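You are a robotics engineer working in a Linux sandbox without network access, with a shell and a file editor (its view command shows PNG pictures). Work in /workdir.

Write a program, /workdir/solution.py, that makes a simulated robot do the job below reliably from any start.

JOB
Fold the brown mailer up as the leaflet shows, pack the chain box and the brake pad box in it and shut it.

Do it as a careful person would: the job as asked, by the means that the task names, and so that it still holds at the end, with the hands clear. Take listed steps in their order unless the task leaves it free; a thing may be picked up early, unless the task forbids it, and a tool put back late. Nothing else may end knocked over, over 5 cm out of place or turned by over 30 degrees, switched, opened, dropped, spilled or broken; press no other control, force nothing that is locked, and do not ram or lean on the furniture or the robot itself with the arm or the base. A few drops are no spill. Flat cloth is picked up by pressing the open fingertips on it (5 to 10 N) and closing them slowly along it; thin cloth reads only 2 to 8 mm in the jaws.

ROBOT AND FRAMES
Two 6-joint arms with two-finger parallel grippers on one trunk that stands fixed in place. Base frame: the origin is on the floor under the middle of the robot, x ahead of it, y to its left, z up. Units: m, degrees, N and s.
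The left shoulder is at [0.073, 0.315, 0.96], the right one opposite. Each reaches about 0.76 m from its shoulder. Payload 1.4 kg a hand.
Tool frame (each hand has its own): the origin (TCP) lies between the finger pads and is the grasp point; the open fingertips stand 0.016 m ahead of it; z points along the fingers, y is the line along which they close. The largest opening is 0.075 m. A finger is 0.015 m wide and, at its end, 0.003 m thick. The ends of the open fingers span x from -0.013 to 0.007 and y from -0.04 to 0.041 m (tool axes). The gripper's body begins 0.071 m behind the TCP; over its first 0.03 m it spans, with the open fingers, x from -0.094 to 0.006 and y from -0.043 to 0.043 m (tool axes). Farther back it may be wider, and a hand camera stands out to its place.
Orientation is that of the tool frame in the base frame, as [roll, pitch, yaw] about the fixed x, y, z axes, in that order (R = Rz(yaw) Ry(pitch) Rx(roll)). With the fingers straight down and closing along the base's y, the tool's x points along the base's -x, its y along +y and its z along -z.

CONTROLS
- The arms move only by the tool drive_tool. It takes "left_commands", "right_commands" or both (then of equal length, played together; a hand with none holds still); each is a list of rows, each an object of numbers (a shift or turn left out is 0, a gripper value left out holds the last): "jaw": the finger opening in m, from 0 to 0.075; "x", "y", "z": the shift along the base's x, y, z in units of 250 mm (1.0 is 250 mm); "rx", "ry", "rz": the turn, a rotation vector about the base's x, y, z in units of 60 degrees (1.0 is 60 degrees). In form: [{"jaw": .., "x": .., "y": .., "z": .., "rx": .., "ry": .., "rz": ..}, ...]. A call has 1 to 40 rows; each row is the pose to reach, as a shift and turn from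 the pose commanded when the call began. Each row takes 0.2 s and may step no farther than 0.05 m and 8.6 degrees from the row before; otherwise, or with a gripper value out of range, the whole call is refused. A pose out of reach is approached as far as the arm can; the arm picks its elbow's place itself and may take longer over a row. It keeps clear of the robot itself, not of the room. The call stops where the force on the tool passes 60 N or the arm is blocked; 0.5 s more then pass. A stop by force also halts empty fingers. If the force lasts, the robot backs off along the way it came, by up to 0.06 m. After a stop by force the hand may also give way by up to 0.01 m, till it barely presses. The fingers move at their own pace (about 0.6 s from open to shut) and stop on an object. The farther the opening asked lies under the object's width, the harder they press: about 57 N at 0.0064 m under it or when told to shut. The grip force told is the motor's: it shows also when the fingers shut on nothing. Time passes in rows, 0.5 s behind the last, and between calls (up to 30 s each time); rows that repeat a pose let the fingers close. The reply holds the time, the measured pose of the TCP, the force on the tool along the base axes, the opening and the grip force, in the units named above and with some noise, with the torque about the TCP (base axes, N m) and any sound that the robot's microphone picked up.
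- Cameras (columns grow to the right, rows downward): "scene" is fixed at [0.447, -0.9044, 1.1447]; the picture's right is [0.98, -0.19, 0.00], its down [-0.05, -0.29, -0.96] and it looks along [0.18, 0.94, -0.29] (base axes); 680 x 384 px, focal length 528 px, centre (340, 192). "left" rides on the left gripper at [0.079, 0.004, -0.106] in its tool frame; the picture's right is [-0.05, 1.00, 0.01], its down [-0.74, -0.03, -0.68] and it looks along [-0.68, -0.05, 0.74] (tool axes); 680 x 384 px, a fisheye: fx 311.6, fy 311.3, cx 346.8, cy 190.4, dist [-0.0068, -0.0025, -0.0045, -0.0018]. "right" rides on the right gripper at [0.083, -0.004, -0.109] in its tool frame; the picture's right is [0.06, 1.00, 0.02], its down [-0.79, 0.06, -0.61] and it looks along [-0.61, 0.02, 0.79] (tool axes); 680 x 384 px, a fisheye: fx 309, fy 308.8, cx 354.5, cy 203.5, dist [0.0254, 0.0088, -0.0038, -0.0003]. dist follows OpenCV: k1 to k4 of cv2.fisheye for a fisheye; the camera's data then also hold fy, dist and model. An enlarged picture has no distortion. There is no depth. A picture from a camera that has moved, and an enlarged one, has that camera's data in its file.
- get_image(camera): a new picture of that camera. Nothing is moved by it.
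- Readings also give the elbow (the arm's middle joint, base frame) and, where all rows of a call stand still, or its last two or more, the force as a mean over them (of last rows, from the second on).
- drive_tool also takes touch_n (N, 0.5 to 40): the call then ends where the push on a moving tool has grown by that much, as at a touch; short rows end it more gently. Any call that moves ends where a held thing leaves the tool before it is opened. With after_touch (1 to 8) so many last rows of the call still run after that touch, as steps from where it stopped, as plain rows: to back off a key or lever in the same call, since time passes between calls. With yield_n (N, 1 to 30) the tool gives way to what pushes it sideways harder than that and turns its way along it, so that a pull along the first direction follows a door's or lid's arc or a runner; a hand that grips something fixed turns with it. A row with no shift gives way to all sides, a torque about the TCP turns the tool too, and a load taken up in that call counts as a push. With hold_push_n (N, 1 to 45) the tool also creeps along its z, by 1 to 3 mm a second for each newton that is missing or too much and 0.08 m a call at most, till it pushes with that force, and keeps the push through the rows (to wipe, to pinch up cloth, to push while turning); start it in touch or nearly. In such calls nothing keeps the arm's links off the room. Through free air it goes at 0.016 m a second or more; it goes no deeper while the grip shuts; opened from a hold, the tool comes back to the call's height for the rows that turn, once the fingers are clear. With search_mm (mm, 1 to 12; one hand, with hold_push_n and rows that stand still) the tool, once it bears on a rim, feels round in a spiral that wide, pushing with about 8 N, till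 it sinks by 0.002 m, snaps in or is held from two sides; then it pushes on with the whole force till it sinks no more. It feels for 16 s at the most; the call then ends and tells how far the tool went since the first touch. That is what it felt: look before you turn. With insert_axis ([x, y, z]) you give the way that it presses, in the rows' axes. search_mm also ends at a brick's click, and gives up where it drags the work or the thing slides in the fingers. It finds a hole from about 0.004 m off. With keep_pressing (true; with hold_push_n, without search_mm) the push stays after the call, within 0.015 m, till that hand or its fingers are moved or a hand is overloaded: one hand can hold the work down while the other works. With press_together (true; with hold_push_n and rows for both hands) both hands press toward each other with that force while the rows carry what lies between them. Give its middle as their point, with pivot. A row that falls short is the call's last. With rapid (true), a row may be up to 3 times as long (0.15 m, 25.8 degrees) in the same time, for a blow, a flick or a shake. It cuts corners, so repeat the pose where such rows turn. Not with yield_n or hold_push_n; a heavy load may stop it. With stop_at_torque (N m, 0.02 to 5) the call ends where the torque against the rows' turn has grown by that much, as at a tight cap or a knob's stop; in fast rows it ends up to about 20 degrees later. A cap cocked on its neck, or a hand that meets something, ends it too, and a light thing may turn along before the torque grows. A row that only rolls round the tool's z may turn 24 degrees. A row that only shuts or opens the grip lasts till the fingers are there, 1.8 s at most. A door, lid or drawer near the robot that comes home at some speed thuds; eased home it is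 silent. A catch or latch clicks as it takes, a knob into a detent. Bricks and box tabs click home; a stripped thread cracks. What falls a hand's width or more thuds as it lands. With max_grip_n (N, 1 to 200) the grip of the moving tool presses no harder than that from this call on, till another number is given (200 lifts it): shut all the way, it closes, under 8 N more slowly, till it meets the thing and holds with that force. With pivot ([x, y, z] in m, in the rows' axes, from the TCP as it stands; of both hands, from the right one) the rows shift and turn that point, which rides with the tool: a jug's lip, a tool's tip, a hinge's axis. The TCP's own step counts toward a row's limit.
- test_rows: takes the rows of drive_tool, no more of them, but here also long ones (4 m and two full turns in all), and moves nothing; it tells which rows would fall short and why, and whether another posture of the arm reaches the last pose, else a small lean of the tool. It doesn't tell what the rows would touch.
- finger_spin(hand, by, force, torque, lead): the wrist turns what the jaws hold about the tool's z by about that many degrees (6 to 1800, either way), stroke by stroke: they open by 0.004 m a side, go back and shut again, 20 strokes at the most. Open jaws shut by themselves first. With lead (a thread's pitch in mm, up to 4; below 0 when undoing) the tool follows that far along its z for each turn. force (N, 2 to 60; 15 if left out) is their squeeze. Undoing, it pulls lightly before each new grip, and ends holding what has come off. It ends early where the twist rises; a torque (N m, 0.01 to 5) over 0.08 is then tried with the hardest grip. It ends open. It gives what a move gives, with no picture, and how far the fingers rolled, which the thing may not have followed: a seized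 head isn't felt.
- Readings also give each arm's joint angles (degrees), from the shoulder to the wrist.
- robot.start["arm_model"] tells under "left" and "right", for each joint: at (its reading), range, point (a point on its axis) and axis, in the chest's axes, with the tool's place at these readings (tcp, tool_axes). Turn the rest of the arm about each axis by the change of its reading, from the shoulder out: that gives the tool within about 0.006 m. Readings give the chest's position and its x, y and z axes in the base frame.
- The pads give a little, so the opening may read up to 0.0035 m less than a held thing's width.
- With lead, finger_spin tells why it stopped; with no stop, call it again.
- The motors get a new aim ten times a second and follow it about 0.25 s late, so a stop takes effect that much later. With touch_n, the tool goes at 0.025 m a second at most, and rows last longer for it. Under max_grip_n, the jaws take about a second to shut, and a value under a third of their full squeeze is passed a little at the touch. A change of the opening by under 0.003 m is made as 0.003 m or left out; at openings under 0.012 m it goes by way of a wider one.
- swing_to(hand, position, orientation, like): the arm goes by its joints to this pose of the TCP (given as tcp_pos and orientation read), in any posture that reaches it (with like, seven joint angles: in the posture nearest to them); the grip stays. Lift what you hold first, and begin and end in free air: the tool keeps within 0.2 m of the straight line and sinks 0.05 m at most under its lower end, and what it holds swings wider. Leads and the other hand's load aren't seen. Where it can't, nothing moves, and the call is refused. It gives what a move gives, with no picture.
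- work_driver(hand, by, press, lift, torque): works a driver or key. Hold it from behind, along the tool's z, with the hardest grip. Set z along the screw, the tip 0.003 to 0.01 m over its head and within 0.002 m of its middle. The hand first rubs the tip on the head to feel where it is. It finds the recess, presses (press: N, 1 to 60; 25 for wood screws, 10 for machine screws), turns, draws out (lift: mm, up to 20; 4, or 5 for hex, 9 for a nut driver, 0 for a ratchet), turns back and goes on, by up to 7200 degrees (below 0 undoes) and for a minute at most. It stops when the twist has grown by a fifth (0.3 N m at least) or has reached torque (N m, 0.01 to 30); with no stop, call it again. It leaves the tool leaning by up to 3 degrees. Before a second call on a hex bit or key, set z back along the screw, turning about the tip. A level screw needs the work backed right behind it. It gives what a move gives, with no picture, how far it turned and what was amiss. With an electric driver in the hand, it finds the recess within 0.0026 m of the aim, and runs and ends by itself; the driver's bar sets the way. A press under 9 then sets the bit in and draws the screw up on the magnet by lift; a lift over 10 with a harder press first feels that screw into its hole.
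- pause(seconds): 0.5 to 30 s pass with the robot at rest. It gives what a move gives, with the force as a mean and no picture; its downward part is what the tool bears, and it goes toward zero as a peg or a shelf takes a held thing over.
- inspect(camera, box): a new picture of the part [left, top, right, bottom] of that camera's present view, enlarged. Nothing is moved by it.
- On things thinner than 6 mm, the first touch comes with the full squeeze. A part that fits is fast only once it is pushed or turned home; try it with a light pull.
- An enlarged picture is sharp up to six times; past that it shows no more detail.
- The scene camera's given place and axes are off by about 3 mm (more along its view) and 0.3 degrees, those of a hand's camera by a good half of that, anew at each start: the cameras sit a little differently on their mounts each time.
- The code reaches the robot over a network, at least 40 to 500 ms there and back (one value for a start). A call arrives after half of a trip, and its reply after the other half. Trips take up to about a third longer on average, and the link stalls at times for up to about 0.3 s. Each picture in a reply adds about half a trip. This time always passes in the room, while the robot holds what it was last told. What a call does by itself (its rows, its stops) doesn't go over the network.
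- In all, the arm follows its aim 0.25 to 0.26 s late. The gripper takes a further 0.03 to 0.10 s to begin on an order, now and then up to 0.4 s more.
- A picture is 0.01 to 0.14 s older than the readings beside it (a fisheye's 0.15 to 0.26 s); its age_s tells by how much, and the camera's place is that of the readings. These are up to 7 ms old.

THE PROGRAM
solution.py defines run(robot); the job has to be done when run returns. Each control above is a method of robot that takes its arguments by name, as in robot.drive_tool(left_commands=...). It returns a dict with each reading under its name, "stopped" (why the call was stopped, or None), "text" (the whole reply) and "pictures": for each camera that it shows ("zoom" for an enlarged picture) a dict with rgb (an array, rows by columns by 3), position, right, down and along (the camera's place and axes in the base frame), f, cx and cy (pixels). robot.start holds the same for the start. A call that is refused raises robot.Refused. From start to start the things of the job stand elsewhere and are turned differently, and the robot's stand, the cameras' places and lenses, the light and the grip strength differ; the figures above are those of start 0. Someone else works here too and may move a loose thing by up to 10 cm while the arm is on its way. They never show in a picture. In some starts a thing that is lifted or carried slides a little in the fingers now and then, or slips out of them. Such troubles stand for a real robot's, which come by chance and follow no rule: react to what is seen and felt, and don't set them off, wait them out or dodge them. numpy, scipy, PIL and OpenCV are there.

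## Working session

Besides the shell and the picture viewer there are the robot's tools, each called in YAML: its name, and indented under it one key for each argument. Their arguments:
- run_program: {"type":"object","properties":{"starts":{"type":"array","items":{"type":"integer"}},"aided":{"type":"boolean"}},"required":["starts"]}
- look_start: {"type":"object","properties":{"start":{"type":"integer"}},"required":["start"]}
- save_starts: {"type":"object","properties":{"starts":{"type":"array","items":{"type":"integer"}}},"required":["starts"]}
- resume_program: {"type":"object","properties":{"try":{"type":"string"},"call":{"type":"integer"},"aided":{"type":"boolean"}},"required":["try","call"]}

Start 0 reads:
time_s: 0.0
left_tcp_pos: [0.26, 0.5872, 0.9488]
left_orientation: [179.7, -0.1, -179.7]
left_wrist_force: [-0.9, -0.3, 0.7]
left_torque: [0.03, 0.0, -0.01]
left_grip_width: 0.0751
left_grasp_force: 0.2
left_joint angles: [-49.5, 23.3, 0.0, 83.5, 73.0, 90.3, -49.3]
left_elbow: [0.141, 0.3951, 1.2019]
right_tcp_pos: [0.2952, -0.4043, 0.9869]
right_orientation: [-179.5, -0.3, 179.9]
right_wrist_force: [0.7, -0.5, 0.2]
right_torque: [0.03, 0.05, 0.02]
right_grip_width: 0.0751
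right_grasp_force: 0.0
right_joint angles: [-20.3, 5.7, 0.0, 97.2, 77.2, 90.6, -20.2]
right_elbow: [0.1029, -0.316, 1.2229]
chest position: [-0.0001, 0.0001, 0.96]
chest axes: [[1.0, 0.0005, 0.0], [-0.0005, 1.0, 0.0], [0.0, 0.0, 1.0]]
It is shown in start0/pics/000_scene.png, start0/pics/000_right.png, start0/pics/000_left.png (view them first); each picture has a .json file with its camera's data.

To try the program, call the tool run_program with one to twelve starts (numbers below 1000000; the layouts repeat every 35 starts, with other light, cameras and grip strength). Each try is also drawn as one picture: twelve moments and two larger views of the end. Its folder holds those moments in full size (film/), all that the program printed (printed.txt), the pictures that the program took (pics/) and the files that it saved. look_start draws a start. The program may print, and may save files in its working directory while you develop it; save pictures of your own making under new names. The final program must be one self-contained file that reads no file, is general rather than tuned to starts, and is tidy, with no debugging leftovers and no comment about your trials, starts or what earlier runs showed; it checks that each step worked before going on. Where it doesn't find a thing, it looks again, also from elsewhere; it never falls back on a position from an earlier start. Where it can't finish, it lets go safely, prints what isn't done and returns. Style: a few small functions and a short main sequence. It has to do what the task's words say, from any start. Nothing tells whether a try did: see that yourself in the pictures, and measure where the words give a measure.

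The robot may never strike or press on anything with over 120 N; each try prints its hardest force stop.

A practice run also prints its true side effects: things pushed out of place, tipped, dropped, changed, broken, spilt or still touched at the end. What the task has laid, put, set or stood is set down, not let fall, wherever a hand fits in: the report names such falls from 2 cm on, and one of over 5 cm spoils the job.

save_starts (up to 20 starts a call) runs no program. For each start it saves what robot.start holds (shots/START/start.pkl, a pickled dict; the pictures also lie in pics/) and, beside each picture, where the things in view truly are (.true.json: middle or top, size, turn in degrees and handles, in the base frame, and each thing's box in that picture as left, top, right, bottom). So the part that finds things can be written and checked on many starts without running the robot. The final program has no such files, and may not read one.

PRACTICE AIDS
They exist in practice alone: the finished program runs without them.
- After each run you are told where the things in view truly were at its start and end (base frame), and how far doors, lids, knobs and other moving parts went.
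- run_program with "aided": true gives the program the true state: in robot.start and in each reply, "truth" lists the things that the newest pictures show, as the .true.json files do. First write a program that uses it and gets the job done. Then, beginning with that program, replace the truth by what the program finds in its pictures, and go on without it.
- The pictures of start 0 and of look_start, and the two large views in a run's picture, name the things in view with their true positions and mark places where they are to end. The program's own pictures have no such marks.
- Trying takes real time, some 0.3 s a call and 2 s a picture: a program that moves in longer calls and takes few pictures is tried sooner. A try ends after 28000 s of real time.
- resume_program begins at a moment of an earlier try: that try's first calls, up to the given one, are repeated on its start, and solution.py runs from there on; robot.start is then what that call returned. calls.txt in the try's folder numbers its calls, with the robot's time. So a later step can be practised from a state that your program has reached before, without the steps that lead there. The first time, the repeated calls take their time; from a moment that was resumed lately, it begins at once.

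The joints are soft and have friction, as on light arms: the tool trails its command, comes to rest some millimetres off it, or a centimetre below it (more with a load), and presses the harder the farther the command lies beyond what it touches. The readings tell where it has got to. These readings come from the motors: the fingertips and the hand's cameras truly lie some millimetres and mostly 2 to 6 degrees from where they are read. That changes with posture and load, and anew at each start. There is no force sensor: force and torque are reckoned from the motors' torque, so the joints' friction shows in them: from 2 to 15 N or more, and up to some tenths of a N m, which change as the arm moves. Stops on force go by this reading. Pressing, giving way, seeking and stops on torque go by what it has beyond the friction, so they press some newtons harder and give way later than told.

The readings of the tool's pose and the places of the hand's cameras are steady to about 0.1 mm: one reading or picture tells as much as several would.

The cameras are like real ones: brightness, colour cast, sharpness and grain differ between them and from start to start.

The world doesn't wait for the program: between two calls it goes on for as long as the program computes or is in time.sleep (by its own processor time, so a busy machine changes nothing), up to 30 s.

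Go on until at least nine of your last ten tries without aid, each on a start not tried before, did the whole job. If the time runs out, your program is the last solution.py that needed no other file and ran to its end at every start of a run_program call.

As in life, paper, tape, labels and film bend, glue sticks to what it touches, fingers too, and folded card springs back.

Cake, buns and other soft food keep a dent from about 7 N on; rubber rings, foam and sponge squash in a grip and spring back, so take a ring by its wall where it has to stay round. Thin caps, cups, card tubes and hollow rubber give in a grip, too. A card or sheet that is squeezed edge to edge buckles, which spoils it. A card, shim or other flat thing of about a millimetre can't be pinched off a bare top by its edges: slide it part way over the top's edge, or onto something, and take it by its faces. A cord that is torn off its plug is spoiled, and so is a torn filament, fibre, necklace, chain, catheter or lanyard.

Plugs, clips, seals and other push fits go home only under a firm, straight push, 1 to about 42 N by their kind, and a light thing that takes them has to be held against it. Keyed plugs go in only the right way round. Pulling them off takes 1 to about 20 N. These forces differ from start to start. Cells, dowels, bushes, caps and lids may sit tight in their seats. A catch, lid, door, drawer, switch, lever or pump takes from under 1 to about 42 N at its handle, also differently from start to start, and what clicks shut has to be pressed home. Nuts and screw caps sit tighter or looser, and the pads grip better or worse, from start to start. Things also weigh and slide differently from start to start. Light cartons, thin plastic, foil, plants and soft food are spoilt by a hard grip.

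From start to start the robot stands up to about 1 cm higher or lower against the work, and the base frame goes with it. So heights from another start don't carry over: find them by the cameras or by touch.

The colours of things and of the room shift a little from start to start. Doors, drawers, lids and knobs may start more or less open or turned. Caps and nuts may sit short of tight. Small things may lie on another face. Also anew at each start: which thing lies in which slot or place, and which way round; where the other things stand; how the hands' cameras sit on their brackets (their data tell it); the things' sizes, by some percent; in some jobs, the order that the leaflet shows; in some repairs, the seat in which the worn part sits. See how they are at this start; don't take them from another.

```bash
cd /workdir && ls -laR . | head -50 && cat start0/pics/*.json && nproc && free -g && python3 -c "import cv2, scipy, numpy; print(cv2.__version__, scipy.__version__, numpy.__version__)"
```

```text
.:
total 16
drwxr-xr-x  4 agent agent 4096 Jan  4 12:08 .
drwxr-xr-x 22 root  root  4096 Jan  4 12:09 ..
drwxr-xr-x  2 agent agent 4096 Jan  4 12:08 pics
drwxr-xr-x  3 agent agent 4096 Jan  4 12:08 start0

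./pics:
total 8
drwxr-xr-x 2 agent agent 4096 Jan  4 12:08 .
drwxr-xr-x 4 agent agent 4096 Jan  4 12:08 ..

./start0:
total 12
drwxr-xr-x 3 agent agent 4096 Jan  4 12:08 .
drwxr-xr-x 4 agent agent 4096 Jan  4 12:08 ..
drwxr-xr-x 2 agent agent 4096 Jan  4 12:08 pics

./start0/pics:
total 1028
drwxr-xr-x 2 agent agent   4096 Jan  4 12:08 .
drwxr-xr-x 3 agent agent   4096 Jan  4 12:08 ..
-rw-r--r-- 1 agent agent    277 Jan  1  1970 000_left.json
-rw-r--r-- 1 agent agent 361195 Jan  1  1970 000_left.png
-rw-r--r-- 1 agent agent    276 Jan  1  1970 000_right.json
-rw-r--r-- 1 agent agent 316186 Jan  1  1970 000_right.png
-rw-r--r-- 1 agent agent    197 Jan  1  1970 000_scene.json
-rw-r--r-- 1 agent agent 347104 Jan  1  1970 000_scene.png
{"position": [0.1821, 0.59, 1.0546], "right": [0.0468, 0.9988, -0.0071], "down": [0.7374, -0.0298, 0.6747], "along": [0.6738, -0.0368, -0.7381], "f": 311.6, "cx": 346.8, "cy": 190.4, "fy": 311.3, "dist": [-0.0068, -0.0025, -0.0045, -0.0018], "model": "fisheye", "age_s": 0.164}{"position": [0.2123, -0.4078, 1.0969], "right": [-0.0616, 0.9978, -0.0242], "down": [0.7939, 0.0636, 0.6046], "along": [0.6048, 0.018, -0.7962], "f": 309.0, "cx": 354.5, "cy": 203.5, "fy": 308.8, "dist": [0.0254, 0.0088, -0.0038, -0.0003], "model": "fisheye", "age_s": 0.178}{"position": [0.447, -0.9044, 1.1447], "right": [0.9825, -0.1863, 0.0], "down": [-0.0547, -0.2884, -0.9559], "along": [0.1781, 0.9392, -0.2935], "f": 527.5, "cx": 340.0, "cy": 192.0, "age_s": 0.08}2
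               total        used        free      shared  buff/cache   available
Mem:               3           0           3           0           0           3
Swap:              0           0           0
4.12.0 1.16.1 2.3.5
```

View /workdir/start0/pics/000_scene.png

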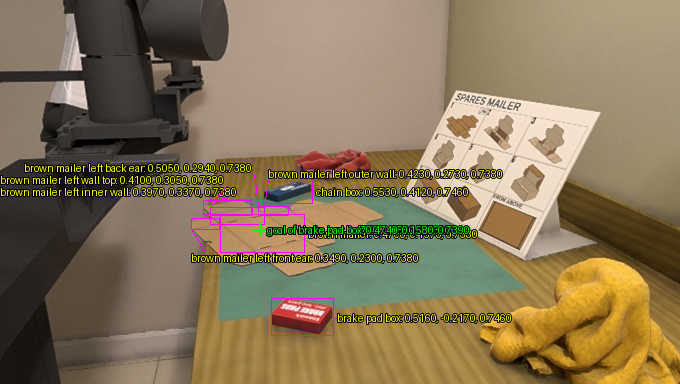

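View /workdir/start0/pics/000_right.png

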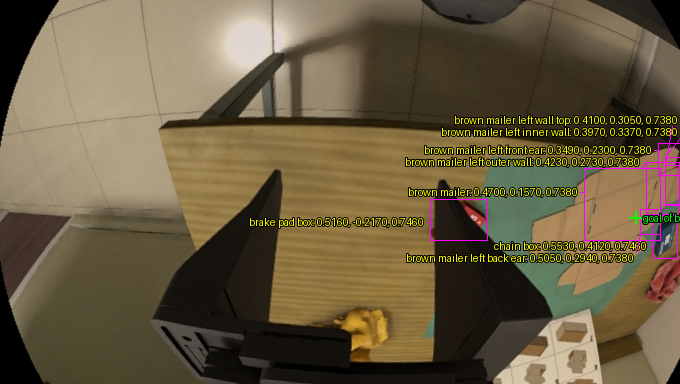

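View /workdir/start0/pics/000_left.png

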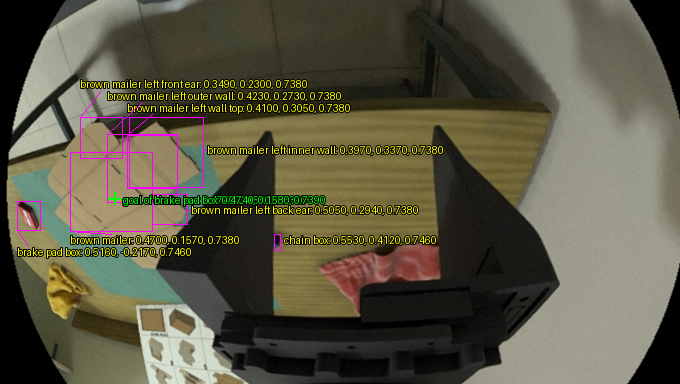

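save_starts:
  starts: [0,1,2,3,4,5,6,7,8,9,10,11,12,13,14,15,16,17,18,19]

```text
shots/0: start.pkl, pics/000_scene.true.json, pics/000_right.true.json, pics/000_left.true.json
shots/1: start.pkl, pics/000_scene.true.json, pics/000_right.true.json, pics/000_left.true.json
shots/2: start.pkl, pics/000_scene.true.json, pics/000_right.true.json, pics/000_left.true.json
shots/3: start.pkl, pics/000_scene.true.json, pics/000_right.true.json, pics/000_left.true.json
shots/4: start.pkl, pics/000_scene.true.json, pics/000_right.true.json, pics/000_left.true.json
shots/5: start.pkl, pics/000_scene.true.json, pics/000_right.true.json, pics/000_left.true.json
shots/6: start.pkl, pics/000_scene.true.json, pics/000_right.true.json, pics/000_left.true.json
shots/7: start.pkl, pics/000_scene.true.json, pics/000_right.true.json, pics/000_left.true.json
shots/8: start.pkl, pics/000_scene.true.json, pics/000_right.true.json, pics/000_left.true.json
shots/9: start.pkl, pics/000_scene.true.json, pics/000_right.true.json, pics/000_left.true.json
shots/10: start.pkl, pics/000_scene.true.json, pics/000_right.true.json, pics/000_left.true.json
shots/11: start.pkl, pics/000_scene.true.json, pics/000_right.true.json, pics/000_left.true.json
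shots/12: start.pkl, pics/000_scene.true.json, pics/000_right.true.json, pics/000_left.true.json
shots/13: start.pkl, pics/000_scene.true.json, pics/000_right.true.json, pics/000_left.true.json
shots/14: start.pkl, pics/000_scene.true.json, pics/000_right.true.json, pics/000_left.true.json
shots/15: start.pkl, pics/000_scene.true.json, pics/000_right.true.json, pics/000_left.true.json
shots/16: start.pkl, pics/000_scene.true.json, pics/000_right.true.json, pics/000_left.true.json
shots/17: start.pkl, pics/000_scene.true.json, pics/000_right.true.json, pics/000_left.true.json
shots/18: start.pkl, pics/000_scene.true.json, pics/000_right.true.json, pics/000_left.true.json
shots/19: start.pkl, pics/000_scene.true.json, pics/000_right.true.json, pics/000_left.true.json
```

```bash
cd /workdir && ls -R shots/0; cat shots/0/pics/000_scene.true.json; echo; cat shots/0/pics/000_left.true.json; echo; python3 -c "
import pickle,pprint
d=pickle.load(open('shots/0/start.pkl','rb'))
for k,v in d.items():
    if k=='pictures':
        for c,p in v.items(): print(c,{a:(b if a!='rgb' else b.shape) for a,b in p.items()})
    else: print(k, repr(v))
"
```

```text
shots/0:
pics
start.pkl

shots/0/pics:
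000_left.json
000_left.png
000_left.true.json
000_right.json
000_right.png
000_right.true.json
000_scene.json
000_scene.png
000_scene.true.json
{"time_s": 0.0, "things": [{"name": "brown mailer", "centre": [0.47, 0.157, 0.738], "size": [0.186, 0.108, 0.003], "yaw": -68.0, "tilt": 0, "foot_top_z": [0.736, 0.739], "box": [220, 214, 304, 252]}, {"name": "chain box", "centre": [0.553, 0.412, 0.746], "size": [0.125, 0.052, 0.019], "yaw": -140.0, "tilt": 0, "foot_top_z": [0.736, 0.755], "box": [263, 181, 312, 203]}, {"name": "brown mailer inside", "top": [0.474, 0.158, 0.739], "size": [0.142, 0.081], "yaw": -68.0}, {"name": "brake pad box", "centre": [0.516, -0.217, 0.746], "size": [0.077, 0.051, 0.018], "yaw": 149.0, "tilt": 0, "foot_top_z": [0.736, 0.755], "box": [271, 298, 333, 335]}, {"name": "brown mailer left inner wall", "centre": [0.397, 0.337, 0.738], "handles": [[0.388, 0.358, 0.738]], "moves": "turns", "axis": [0.93, 0.38, 0.0], "pivot": [0.409, 0.308, 0.738], "now": 0.0, "shut_open": [90.0, 0.0], "box": [203, 200, 251, 214]}, {"name": "brown mailer left wall top", "centre": [0.41, 0.305, 0.738], "moves": "turns", "axis": [0.93, 0.38, 0.0], "pivot": [0.411, 0.302, 0.738], "now": 0.0, "shut_open": [90.0, 0.0], "box": [210, 207, 252, 215]}, {"name": "brown mailer left outer wall", "centre": [0.423, 0.273, 0.738], "moves": "turns", "axis": [0.93, 0.38, 0.0], "pivot": [0.435, 0.243, 0.738], "now": -0.0, "shut_open": [90.0, 0.0], "box": [210, 207, 264, 224]}, {"name": "brown mailer left front ear", "centre": [0.349, 0.23, 0.738], "handles": [[0.346, 0.249, 0.738]], "moves": "turns", "axis": [0.93, 0.38, 0.0], "pivot": [0.356, 0.208, 0.738], "now": -0.0, "shut_open": [90.0, 0.0], "box": [191, 218, 219, 229]}, {"name": "brown mailer left back ear", "centre": [0.505, 0.294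, 0.738], "handles": [[0.495, 0.309, 0.738]], "moves": "turns", "axis": [0.93, 0.38, 0.0], "pivot": [0.516, 0.272, 0.738], "now": 0.0, "shut_open": [90.0, 0.0], "box": [258, 206, 288, 215]}]}
{"time_s": 0.0, "things": [{"name": "brown mailer", "centre": [0.47, 0.157, 0.738], "size": [0.186, 0.108, 0.003], "yaw": -68.0, "tilt": 0, "foot_top_z": [0.736, 0.739], "box": [70, 152, 152, 231]}, {"name": "chain box", "centre": [0.553, 0.412, 0.746], "size": [0.125, 0.052, 0.019], "yaw": -140.0, "tilt": 0, "foot_top_z": [0.736, 0.755], "box": [274, 234, 280, 250]}, {"name": "brown mailer inside", "top": [0.474, 0.158, 0.739], "size": [0.142, 0.081], "yaw": -68.0}, {"name": "brake pad box", "centre": [0.516, -0.217, 0.746], "size": [0.077, 0.051, 0.018], "yaw": 149.0, "tilt": 0, "foot_top_z": [0.736, 0.755], "box": [17, 201, 40, 230]}, {"name": "brown mailer left inner wall", "centre": [0.397, 0.337, 0.738], "handles": [[0.388, 0.358, 0.738]], "moves": "turns", "axis": [0.93, 0.38, 0.0], "pivot": [0.409, 0.308, 0.738], "now": 0.0, "shut_open": [90.0, 0.0], "box": [129, 117, 203, 187]}, {"name": "brown mailer left wall top", "centre": [0.41, 0.305, 0.738], "moves": "turns", "axis": [0.93, 0.38, 0.0], "pivot": [0.411, 0.302, 0.738], "now": 0.0, "shut_open": [90.0, 0.0], "box": [127, 135, 177, 188]}, {"name": "brown mailer left outer wall", "centre": [0.423, 0.273, 0.738], "moves": "turns", "axis": [0.93, 0.38, 0.0], "pivot": [0.435, 0.243, 0.738], "now": -0.0, "shut_open": [90.0, 0.0], "box": [107, 134, 177, 202]}, {"name": "brown mailer left front ear", "centre": [0.349, 0.23, 0.738], "handles": [[0.346, 0.249, 0.738]], "moves": "turns", "axis": [0.93, 0.38, 0.0], "pivot": [0.356, 0.208, 0.738], "now": -0.0, "shut_open": [90.0, 0.0], "box": [80, 117, 122, 158]}, {"name": "brown mailer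 left back ear", "centre": [0.505, 0.294, 0.738], "handles": [[0.495, 0.309, 0.738]], "moves": "turns", "axis": [0.93, 0.38, 0.0], "pivot": [0.516, 0.272, 0.738], "now": 0.0, "shut_open": [90.0, 0.0], "box": [152, 194, 187, 224]}]}
stopped None
text 'time_s: 0.0\nleft_tcp_pos: [0.26, 0.5872, 0.9488]\nleft_orientation: [179.7, -0.1, -179.7]\nleft_wrist_force: [-0.9, -0.3, 0.7]\nleft_torque: [0.03, 0.0, -0.01]\nleft_grip_width: 0.0751\nleft_grasp_force: 0.2\nleft_joint angles: [-49.5, 23.3, 0.0, 83.5, 73.0, 90.3, -49.3]\nleft_elbow: [0.141, 0.3951, 1.2019]\nright_tcp_pos: [0.2952, -0.4043, 0.9869]\nright_orientation: [-179.5, -0.3, 179.9]\nright_wrist_force: [0.7, -0.5, 0.2]\nright_torque: [0.03, 0.05, 0.02]\nright_grip_width: 0.0751\nright_grasp_force: 0.0\nright_joint angles: [-20.3, 5.7, 0.0, 97.2, 77.2, 90.6, -20.2]\nright_elbow: [0.1029, -0.316, 1.2229]\nchest position: [-0.0001, 0.0001, 0.96]\nchest axes: [[1.0, 0.0005, 0.0], [-0.0005, 1.0, 0.0], [0.0, 0.0, 1.0]]'
time_s 0.0
left_tcp_pos [0.26, 0.5872, 0.9488]
left_orientation [179.7, -0.1, -179.7]
left_wrist_force [-0.9, -0.3, 0.7]
left_torque [0.03, 0.0, -0.01]
left_grip_width 0.0751
left_grasp_force 0.2
left_joint angles [-49.5, 23.3, 0.0, 83.5, 73.0, 90.3, -49.3]
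left_elbow [0.141, 0.3951, 1.2019]
right_tcp_pos [0.2952, -0.4043, 0.9869]
right_orientation [-179.5, -0.3, 179.9]
right_wrist_force [0.7, -0.5, 0.2]
right_torque [0.03, 0.05, 0.02]
right_grip_width 0.0751
right_grasp_force 0.0
right_joint angles [-20.3, 5.7, 0.0, 97.2, 77.2, 90.6, -20.2]
right_elbow [0.1029, -0.316, 1.2229]
chest position [-0.0001, 0.0001, 0.96]
chest axes [[1.0, 0.0005, 0.0], [-0.0005, 1.0, 0.0], [0.0, 0.0, 1.0]]
scene {'position': array([ 0.447 , -0.9044,  1.1447]), 'right': array([ 0.9825, -0.1863,  0.    ]), 'down': array([-0.0547, -0.2884, -0.9559]), 'along': array([ 0.1781,  0.9392, -0.2935]), 'f': 527.5, 'cx': 340.0, 'cy': 192.0, 'age_s': 0.08, 'rgb': (384, 680, 3)}
right {'position': array([ 0.2123, -0.4078,  1.0969]), 'right': array([-0.0616,  0.9978, -0.0242]), 'down': array([0.7939, 0.0636, 0.6046]), 'along': array([ 0.6048,  0.018 , -0.7962]), 'f': 309.0, 'cx': 354.5, 'cy': 203.5, 'fy': 308.8, 'dist': array([ 0.0254,  0.0088, -0.0038, -0.0003]), 'model': 'fisheye', 'age_s': 0.178, 'rgb': (384, 680, 3)}
left {'position': array([0.1821, 0.59  , 1.0546]), 'right': array([ 0.0468,  0.9988, -0.0071]), 'down': array([ 0.7374, -0.0298,  0.6747]), 'along': array([ 0.6738, -0.0368, -0.7381]), 'f': 311.6, 'cx': 346.8, 'cy': 190.4, 'fy': 311.3, 'dist': array([-0.0068, -0.0025, -0.0045, -0.0018]), 'model': 'fisheye', 'age_s': 0.164, 'rgb': (384, 680, 3)}
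arm_model {'left': {'at': [-49.5, 23.32, 0.0, 83.5, 72.99, 90.28, -49.27], 'range': [[-148.0, 173.0], [-88.0, 118.0], [0.0, 0.0], [2.0, 175.0], [-88.0, 88.0], [2.0, 178.0], [-118.0, 118.0]], 'point': [[0.06, 0.3, -0.0409], [0.073, 0.3152, 0.0], [0.073, 0.3152, 0.0], [0.1409, 0.3947, 0.2424], [0.3045, 0.5862, 0.229], [0.3302, 0.6164, 0.1551], [0.3045, 0.5866, 0.1197]], 'axis': [[0.0, 0.0, -1.0], [-0.7604, 0.6494, 0.0], [0.0, 0.0, 0.0], [-0.7604, 0.6494, 0.0], [-0.7604, 0.6494, 0.0], [0.6494, 0.7604, 0.0033], [0.0016, -0.0057, 1.0]], 'slides': [False, False, False, False, False, False, False], 'tcp': [0.2603, 0.5872, -0.0112], 'tool_axes': [[-1.0, -0.0041, 0.0016], [-0.0041, 1.0, 0.0057], [-0.0016, 0.0057, -1.0]]}, 'right': {'at': [-20.27, 5.65, 0.0, 97.16, 77.25, 90.56, -20.16], 'range': [[-148.0, 173.0], [-88.0, 118.0], [0.0, 0.0], [2.0, 175.0], [-88.0, 88.0], [2.0, 178.0], [-118.0, 118.0]], 'point': [[0.06, -0.3, -0.0409], [0.0788, -0.3069, 0.0], [0.0788, -0.3069, 0.0], [0.1032, -0.3159, 0.2627], [0.3398, -0.4033, 0.2669], [0.3767, -0.417, 0.1929], [0.3395, -0.4036, 0.1576]], 'axis': [[0.0, 0.0, 1.0], [0.3465, 0.9381, 0.0], [0.0, 0.0, 0.0], [0.3465, 0.9381, 0.0], [0.3465, 0.9381, 0.0], [-0.9381, 0.3465, 0.001], [-0.0044, -0.0089, -1.0]], 'slides': [False, False, False, False, False, False, False], 'tcp': [0.2949, -0.4047, 0.0268], 'tool_axes': [[-1.0, 0.002, 0.0044], [0.0019, 1.0, -0.0089], [-0.0044, -0.0089, -1.0]]}}
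```

save_starts:
  starts: [20,21,22,23,24,25,26,27,28,29,30,31,32,33,34]

```text
shots/20: start.pkl, pics/000_scene.true.json, pics/000_right.true.json, pics/000_left.true.json
shots/21: start.pkl, pics/000_scene.true.json, pics/000_right.true.json, pics/000_left.true.json
shots/22: start.pkl, pics/000_scene.true.json, pics/000_right.true.json, pics/000_left.true.json
shots/23: start.pkl, pics/000_scene.true.json, pics/000_right.true.json, pics/000_left.true.json
shots/24: start.pkl, pics/000_scene.true.json, pics/000_right.true.json, pics/000_left.true.json
shots/25: start.pkl, pics/000_scene.true.json, pics/000_right.true.json, pics/000_left.true.json
shots/26: start.pkl, pics/000_scene.true.json, pics/000_right.true.json, pics/000_left.true.json
shots/27: start.pkl, pics/000_scene.true.json, pics/000_right.true.json, pics/000_left.true.json
shots/28: start.pkl, pics/000_scene.true.json, pics/000_right.true.json, pics/000_left.true.json
shots/29: start.pkl, pics/000_scene.true.json, pics/000_right.true.json, pics/000_left.true.json
shots/30: start.pkl, pics/000_scene.true.json, pics/000_right.true.json, pics/000_left.true.json
shots/31: start.pkl, pics/000_scene.true.json, pics/000_right.true.json, pics/000_left.true.json
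shots/32: start.pkl, pics/000_scene.true.json, pics/000_right.true.json, pics/000_left.true.json
shots/33: start.pkl, pics/000_scene.true.json, pics/000_right.true.json, pics/000_left.true.json
shots/34: start.pkl, pics/000_scene.true.json, pics/000_right.true.json, pics/000_left.true.json
```

```bash
cd /workdir && cat > /tmp/a.py <<'E'
import json,pickle,numpy as np
for s in range(35):
    T={}
    for c in ['scene','left','right']:
        for t in json.load(open(f'shots/{s}/pics/000_{c}.true.json'))['things']: T[t['name']]=t
    d=pickle.load(open(f'shots/{s}/start.pkl','rb'))
    def f(n):
        if n not in T: return 'none'
        t=T[n]; return f"{t['centre']} {t['size']} {t['yaw']:.0f}"
    print(s,'M',f('brown mailer'),'| C',f('chain box'),'| B',f('brake pad box'),'| cam',d['pictures']['scene']['position'],d['pictures']['scene']['f'],[k for k in T if 'brown' not in k and 'box' not in k], len(T))
E
python3 /tmp/a.py
python3 - <<'E'
import pickle,numpy as np,cv2
for k in range(3):
    ims=[]
    for s in range(k*12,k*12+12):
        d=pickle.load(open(f'/workdir/shots/{s%35}/start.pkl','rb'))
        im=d['pictures']['scene']['rgb'][...,::-1].copy()
        cv2.putText(im,str(s),(10,30),0,1,(0,255,255),2)
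        ims.append(im)
    cv2.imwrite(f'/tmp/m{k}.png',np.vstack([np.hstack(ims[i*3:i*3+3]) for i in range(4)]))
E
```

```text
0 M [0.47, 0.157, 0.738] [0.186, 0.108, 0.003] -68 | C [0.553, 0.412, 0.746] [0.125, 0.052, 0.019] -140 | B [0.516, -0.217, 0.746] [0.077, 0.051, 0.018] 149 | cam [ 0.447  -0.9044  1.1447] 527.5 [] 9
1 M [0.404, -0.023, 0.743] [0.186, 0.108, 0.003] -88 | C [0.486, 0.253, 0.751] [0.125, 0.052, 0.019] 136 | B [0.362, -0.309, 0.75] [0.074, 0.049, 0.017] 136 | cam [-0.0674 -1.0885  1.2979] 527.5 [] 16
2 M [0.451, 0.057, 0.747] [0.186, 0.108, 0.003] -143 | C [0.358, 0.427, 0.755] [0.125, 0.052, 0.019] -54 | B [0.396, -0.233, 0.755] [0.067, 0.045, 0.018] -115 | cam [ 0.2739 -1.17    1.1605] 527.5 [] 16
3 M [0.366, 0.126, 0.748] [0.186, 0.108, 0.003] -100 | C [0.318, 0.404, 0.756] [0.125, 0.052, 0.019] 24 | B [0.391, -0.164, 0.755] [0.07, 0.047, 0.017] 44 | cam [ 0.0606 -0.6684  1.1014] 527.5 [] 16
4 M [0.471, 0.008, 0.748] [0.186, 0.108, 0.003] -140 | C [0.49, 0.37, 0.756] [0.125, 0.052, 0.019] -120 | B [0.481, -0.361, 0.755] [0.078, 0.052, 0.017] 24 | cam [ 0.0284 -0.837   1.086 ] 527.5 [] 6
5 M [0.462, 0.05, 0.735] [0.186, 0.108, 0.003] -74 | C [0.402, 0.417, 0.743] [0.125, 0.052, 0.019] 90 | B [0.426, -0.32, 0.742] [0.07, 0.046, 0.018] 96 | cam [-0.0806 -1.0272  1.3426] 527.5 [] 16
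6 M [0.375, 0.171, 0.738] [0.186, 0.108, 0.003] -54 | C [0.369, 0.47, 0.746] [0.125, 0.052, 0.019] 4 | B [0.369, -0.261, 0.745] [0.078, 0.052, 0.016] 85 | cam [ 0.1007 -0.7765  1.1283] 527.5 [] 16
7 M [0.392, -0.135, 0.734] [0.186, 0.108, 0.003] -43 | C [0.402, 0.237, 0.742] [0.125, 0.052, 0.019] -143 | B [0.435, -0.438, 0.741] [0.076, 0.05, 0.018] 167 | cam [ 0.3436 -1.0414  1.0492] 527.5 [] 16
8 M [0.462, 0.122, 0.732] [0.186, 0.108, 0.003] -120 | C [0.503, 0.391, 0.74] [0.125, 0.052, 0.019] 71 | B [0.515, -0.239, 0.739] [0.068, 0.045, 0.017] 27 | cam [-0.8213 -0.9477  1.4804] 527.5 [] 5
9 M [0.423, -0.014, 0.733] [0.186, 0.108, 0.003] -59 | C [0.365, 0.384, 0.741] [0.125, 0.052, 0.019] 170 | B [0.393, -0.225, 0.74] [0.078, 0.052, 0.017] -36 | cam [ 0.0813 -0.7031  1.163 ] 527.5 [] 16
10 M [0.331, 0.026, 0.742] [0.186, 0.108, 0.003] -104 | C [0.27, 0.413, 0.75] [0.125, 0.052, 0.019] -180 | B [0.413, -0.234, 0.749] [0.071, 0.047, 0.018] 34 | cam [ 0.3204 -0.7936  1.2418] 527.5 [] 16
11 M [0.388, 0.0, 0.743] [0.186, 0.108, 0.003] -80 | C [0.465, 0.323, 0.751] [0.125, 0.052, 0.019] -77 | B [0.444, -0.307, 0.75] [0.067, 0.044, 0.016] -68 | cam [-0.04    0.7269  1.103 ] 527.5 [] 16
12 M [0.468, 0.126, 0.733] [0.186, 0.108, 0.003] -135 | C [0.471, 0.374, 0.741] [0.125, 0.052, 0.019] 92 | B [0.488, -0.305, 0.74] [0.073, 0.048, 0.017] -13 | cam [ 0.5077 -0.8826  1.2288] 516.5 ['red towel'] 6
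13 M [0.421, 0.018, 0.748] [0.186, 0.108, 0.003] -94 | C [0.41, 0.432, 0.756] [0.125, 0.052, 0.019] -71 | B [0.425, -0.266, 0.754] [0.07, 0.047, 0.016] -121 | cam [ 0.1302 -0.7702  1.0766] 527.5 [] 16
14 M [0.383, -0.099, 0.745] [0.186, 0.108, 0.003] -51 | C [0.36, 0.234, 0.753] [0.125, 0.052, 0.019] 178 | B [0.279, -0.382, 0.752] [0.076, 0.051, 0.017] 62 | cam [ 0.121  -0.9456  1.1082] 527.5 [] 16
15 M [0.436, 0.067, 0.742] [0.186, 0.108, 0.003] -141 | C [0.467, 0.339, 0.75] [0.125, 0.052, 0.019] 106 | B [0.406, -0.393, 0.75] [0.076, 0.05, 0.018] 154 | cam [-0.266  -1.0919  1.1345] 527.5 [] 16
16 M [0.433, -0.044, 0.75] [0.186, 0.108, 0.003] -67 | C [0.414, 0.317, 0.758] [0.125, 0.052, 0.019] 47 | B [0.432, -0.266, 0.757] [0.073, 0.049, 0.016] -72 | cam [-0.003  -0.7233  1.1001] 527.5 [] 16
17 M [0.475, 0.072, 0.736] [0.186, 0.108, 0.003] -112 | C [0.504, 0.373, 0.744] [0.125, 0.052, 0.019] -122 | B [0.446, -0.285, 0.744] [0.068, 0.045, 0.018] -26 | cam [ 0.3288 -0.8188  1.1937] 508.9 [] 16
18 M [0.447, 0.016, 0.747] [0.186, 0.108, 0.003] -114 | C [0.446, 0.378, 0.755] [0.125, 0.052, 0.019] 45 | B [0.452, -0.316, 0.754] [0.074, 0.049, 0.018] 45 | cam [ 0.2674 -0.845   1.081 ] 527.5 [] 16
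19 M [0.476, -0.062, 0.732] [0.186, 0.108, 0.003] -111 | C [0.405, 0.353, 0.74] [0.125, 0.052, 0.019] 10 | B [0.496, -0.288, 0.74] [0.07, 0.047, 0.018] 78 | cam [ 0.0816 -1.2423  1.1539] 527.5 [] 16
20 M [0.443, -0.018, 0.748] [0.186, 0.108, 0.003] -66 | C [0.326, 0.268, 0.756] [0.125, 0.052, 0.019] -31 | B [0.439, -0.33, 0.755] [0.071, 0.047, 0.017] -1 | cam [ 0.1058 -0.8681  1.1093] 527.5 [] 16
21 M [0.421, -0.071, 0.744] [0.186, 0.108, 0.003] -110 | C [0.406, 0.273, 0.752] [0.125, 0.052, 0.019] -65 | B [0.406, -0.394, 0.75] [0.078, 0.052, 0.016] -113 | cam [ 0.2079 -0.9029  1.192 ] 503.2 [] 16
22 M [0.387, 0.028, 0.739] [0.186, 0.108, 0.003] -116 | C [0.483, 0.368, 0.747] [0.125, 0.052, 0.019] 144 | B [0.435, -0.337, 0.745] [0.075, 0.05, 0.016] -131 | cam [ 0.1386 -0.8009  1.0574] 527.5 [] 16
23 M [0.401, -0.046, 0.746] [0.186, 0.108, 0.003] -98 | C [0.389, 0.282, 0.754] [0.125, 0.052, 0.019] 46 | B [0.507, -0.345, 0.753] [0.072, 0.048, 0.018] -102 | cam [-0.3196 -1.527   1.2356] 527.5 [] 16
24 M [0.466, 0.01, 0.749] [0.186, 0.108, 0.003] -93 | C [0.536, 0.38, 0.757] [0.125, 0.052, 0.019] -96 | B [0.469, -0.284, 0.756] [0.069, 0.046, 0.017] 110 | cam [ 0.0254 -0.6632  1.1459] 527.5 [] 16
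25 M [0.368, 0.095, 0.731] [0.186, 0.108, 0.003] -106 | C [0.418, 0.427, 0.739] [0.125, 0.052, 0.019] -155 | B [0.377, -0.261, 0.739] [0.071, 0.048, 0.018] 148 | cam [ 0.4433 -0.8081  1.2497] 484.2 [] 16
26 M [0.429, 0.042, 0.742] [0.186, 0.108, 0.003] -78 | C [0.458, 0.33, 0.75] [0.125, 0.052, 0.019] -180 | B [0.49, -0.24, 0.749] [0.077, 0.052, 0.016] -134 | cam [ 0.4369 -0.9203  1.1774] 527.5 [] 16
27 M [0.391, 0.082, 0.745] [0.186, 0.108, 0.003] -97 | C [0.325, 0.372, 0.753] [0.125, 0.052, 0.019] -96 | B [0.395, -0.279, 0.752] [0.07, 0.047, 0.017] 127 | cam [ 0.4485 -0.8909  1.0954] 527.5 [] 16
28 M [0.364, -0.074, 0.732] [0.186, 0.108, 0.003] -96 | C [0.369, 0.244, 0.74] [0.125, 0.052, 0.019] 86 | B [0.318, -0.436, 0.738] [0.076, 0.051, 0.016] -3 | cam [ 0.1014 -0.9219  1.1581] 527.5 [] 16
29 M [0.464, 0.022, 0.743] [0.186, 0.108, 0.003] -128 | C [0.435, 0.329, 0.751] [0.125, 0.052, 0.019] 64 | B [0.403, -0.327, 0.75] [0.072, 0.048, 0.017] 46 | cam [ 0.0835 -0.7685  1.1775] 503.6 [] 16
30 M [0.339, 0.12, 0.749] [0.186, 0.108, 0.003] -49 | C [0.353, 0.384, 0.757] [0.125, 0.052, 0.019] 65 | B [0.411, -0.309, 0.756] [0.07, 0.047, 0.017] -107 | cam [ 0.1845 -0.148   1.8531] 378.2 [] 16
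31 M [0.4, -0.008, 0.734] [0.186, 0.108, 0.003] -179 | C [0.373, 0.236, 0.742] [0.125, 0.052, 0.019] -19 | B [0.348, -0.402, 0.74] [0.067, 0.045, 0.016] 125 | cam [ 0.1561 -1.2595  1.2206] 527.5 [] 16
32 M [0.482, 0.153, 0.747] [0.186, 0.108, 0.003] -96 | C [0.465, 0.467, 0.755] [0.125, 0.052, 0.019] 177 | B [0.523, -0.188, 0.753] [0.073, 0.049, 0.016] -57 | cam [-0.3671 -2.4271  1.8928] 527.5 [] 16
33 M [0.46, -0.05, 0.75] [0.186, 0.108, 0.003] -61 | C [0.537, 0.272, 0.758] [0.125, 0.052, 0.019] -50 | B [0.501, -0.412, 0.757] [0.068, 0.045, 0.017] 167 | cam [0.4486 0.2268 1.9009] 352.6 [] 7
34 M [0.48, 0.045, 0.735] [0.186, 0.108, 0.003] -55 | C [0.39, 0.324, 0.743] [0.125, 0.052, 0.019] -47 | B [0.502, -0.344, 0.742] [0.068, 0.045, 0.016] -163 | cam [-0.077  -1.0354  1.3902] 527.5 [] 16
```

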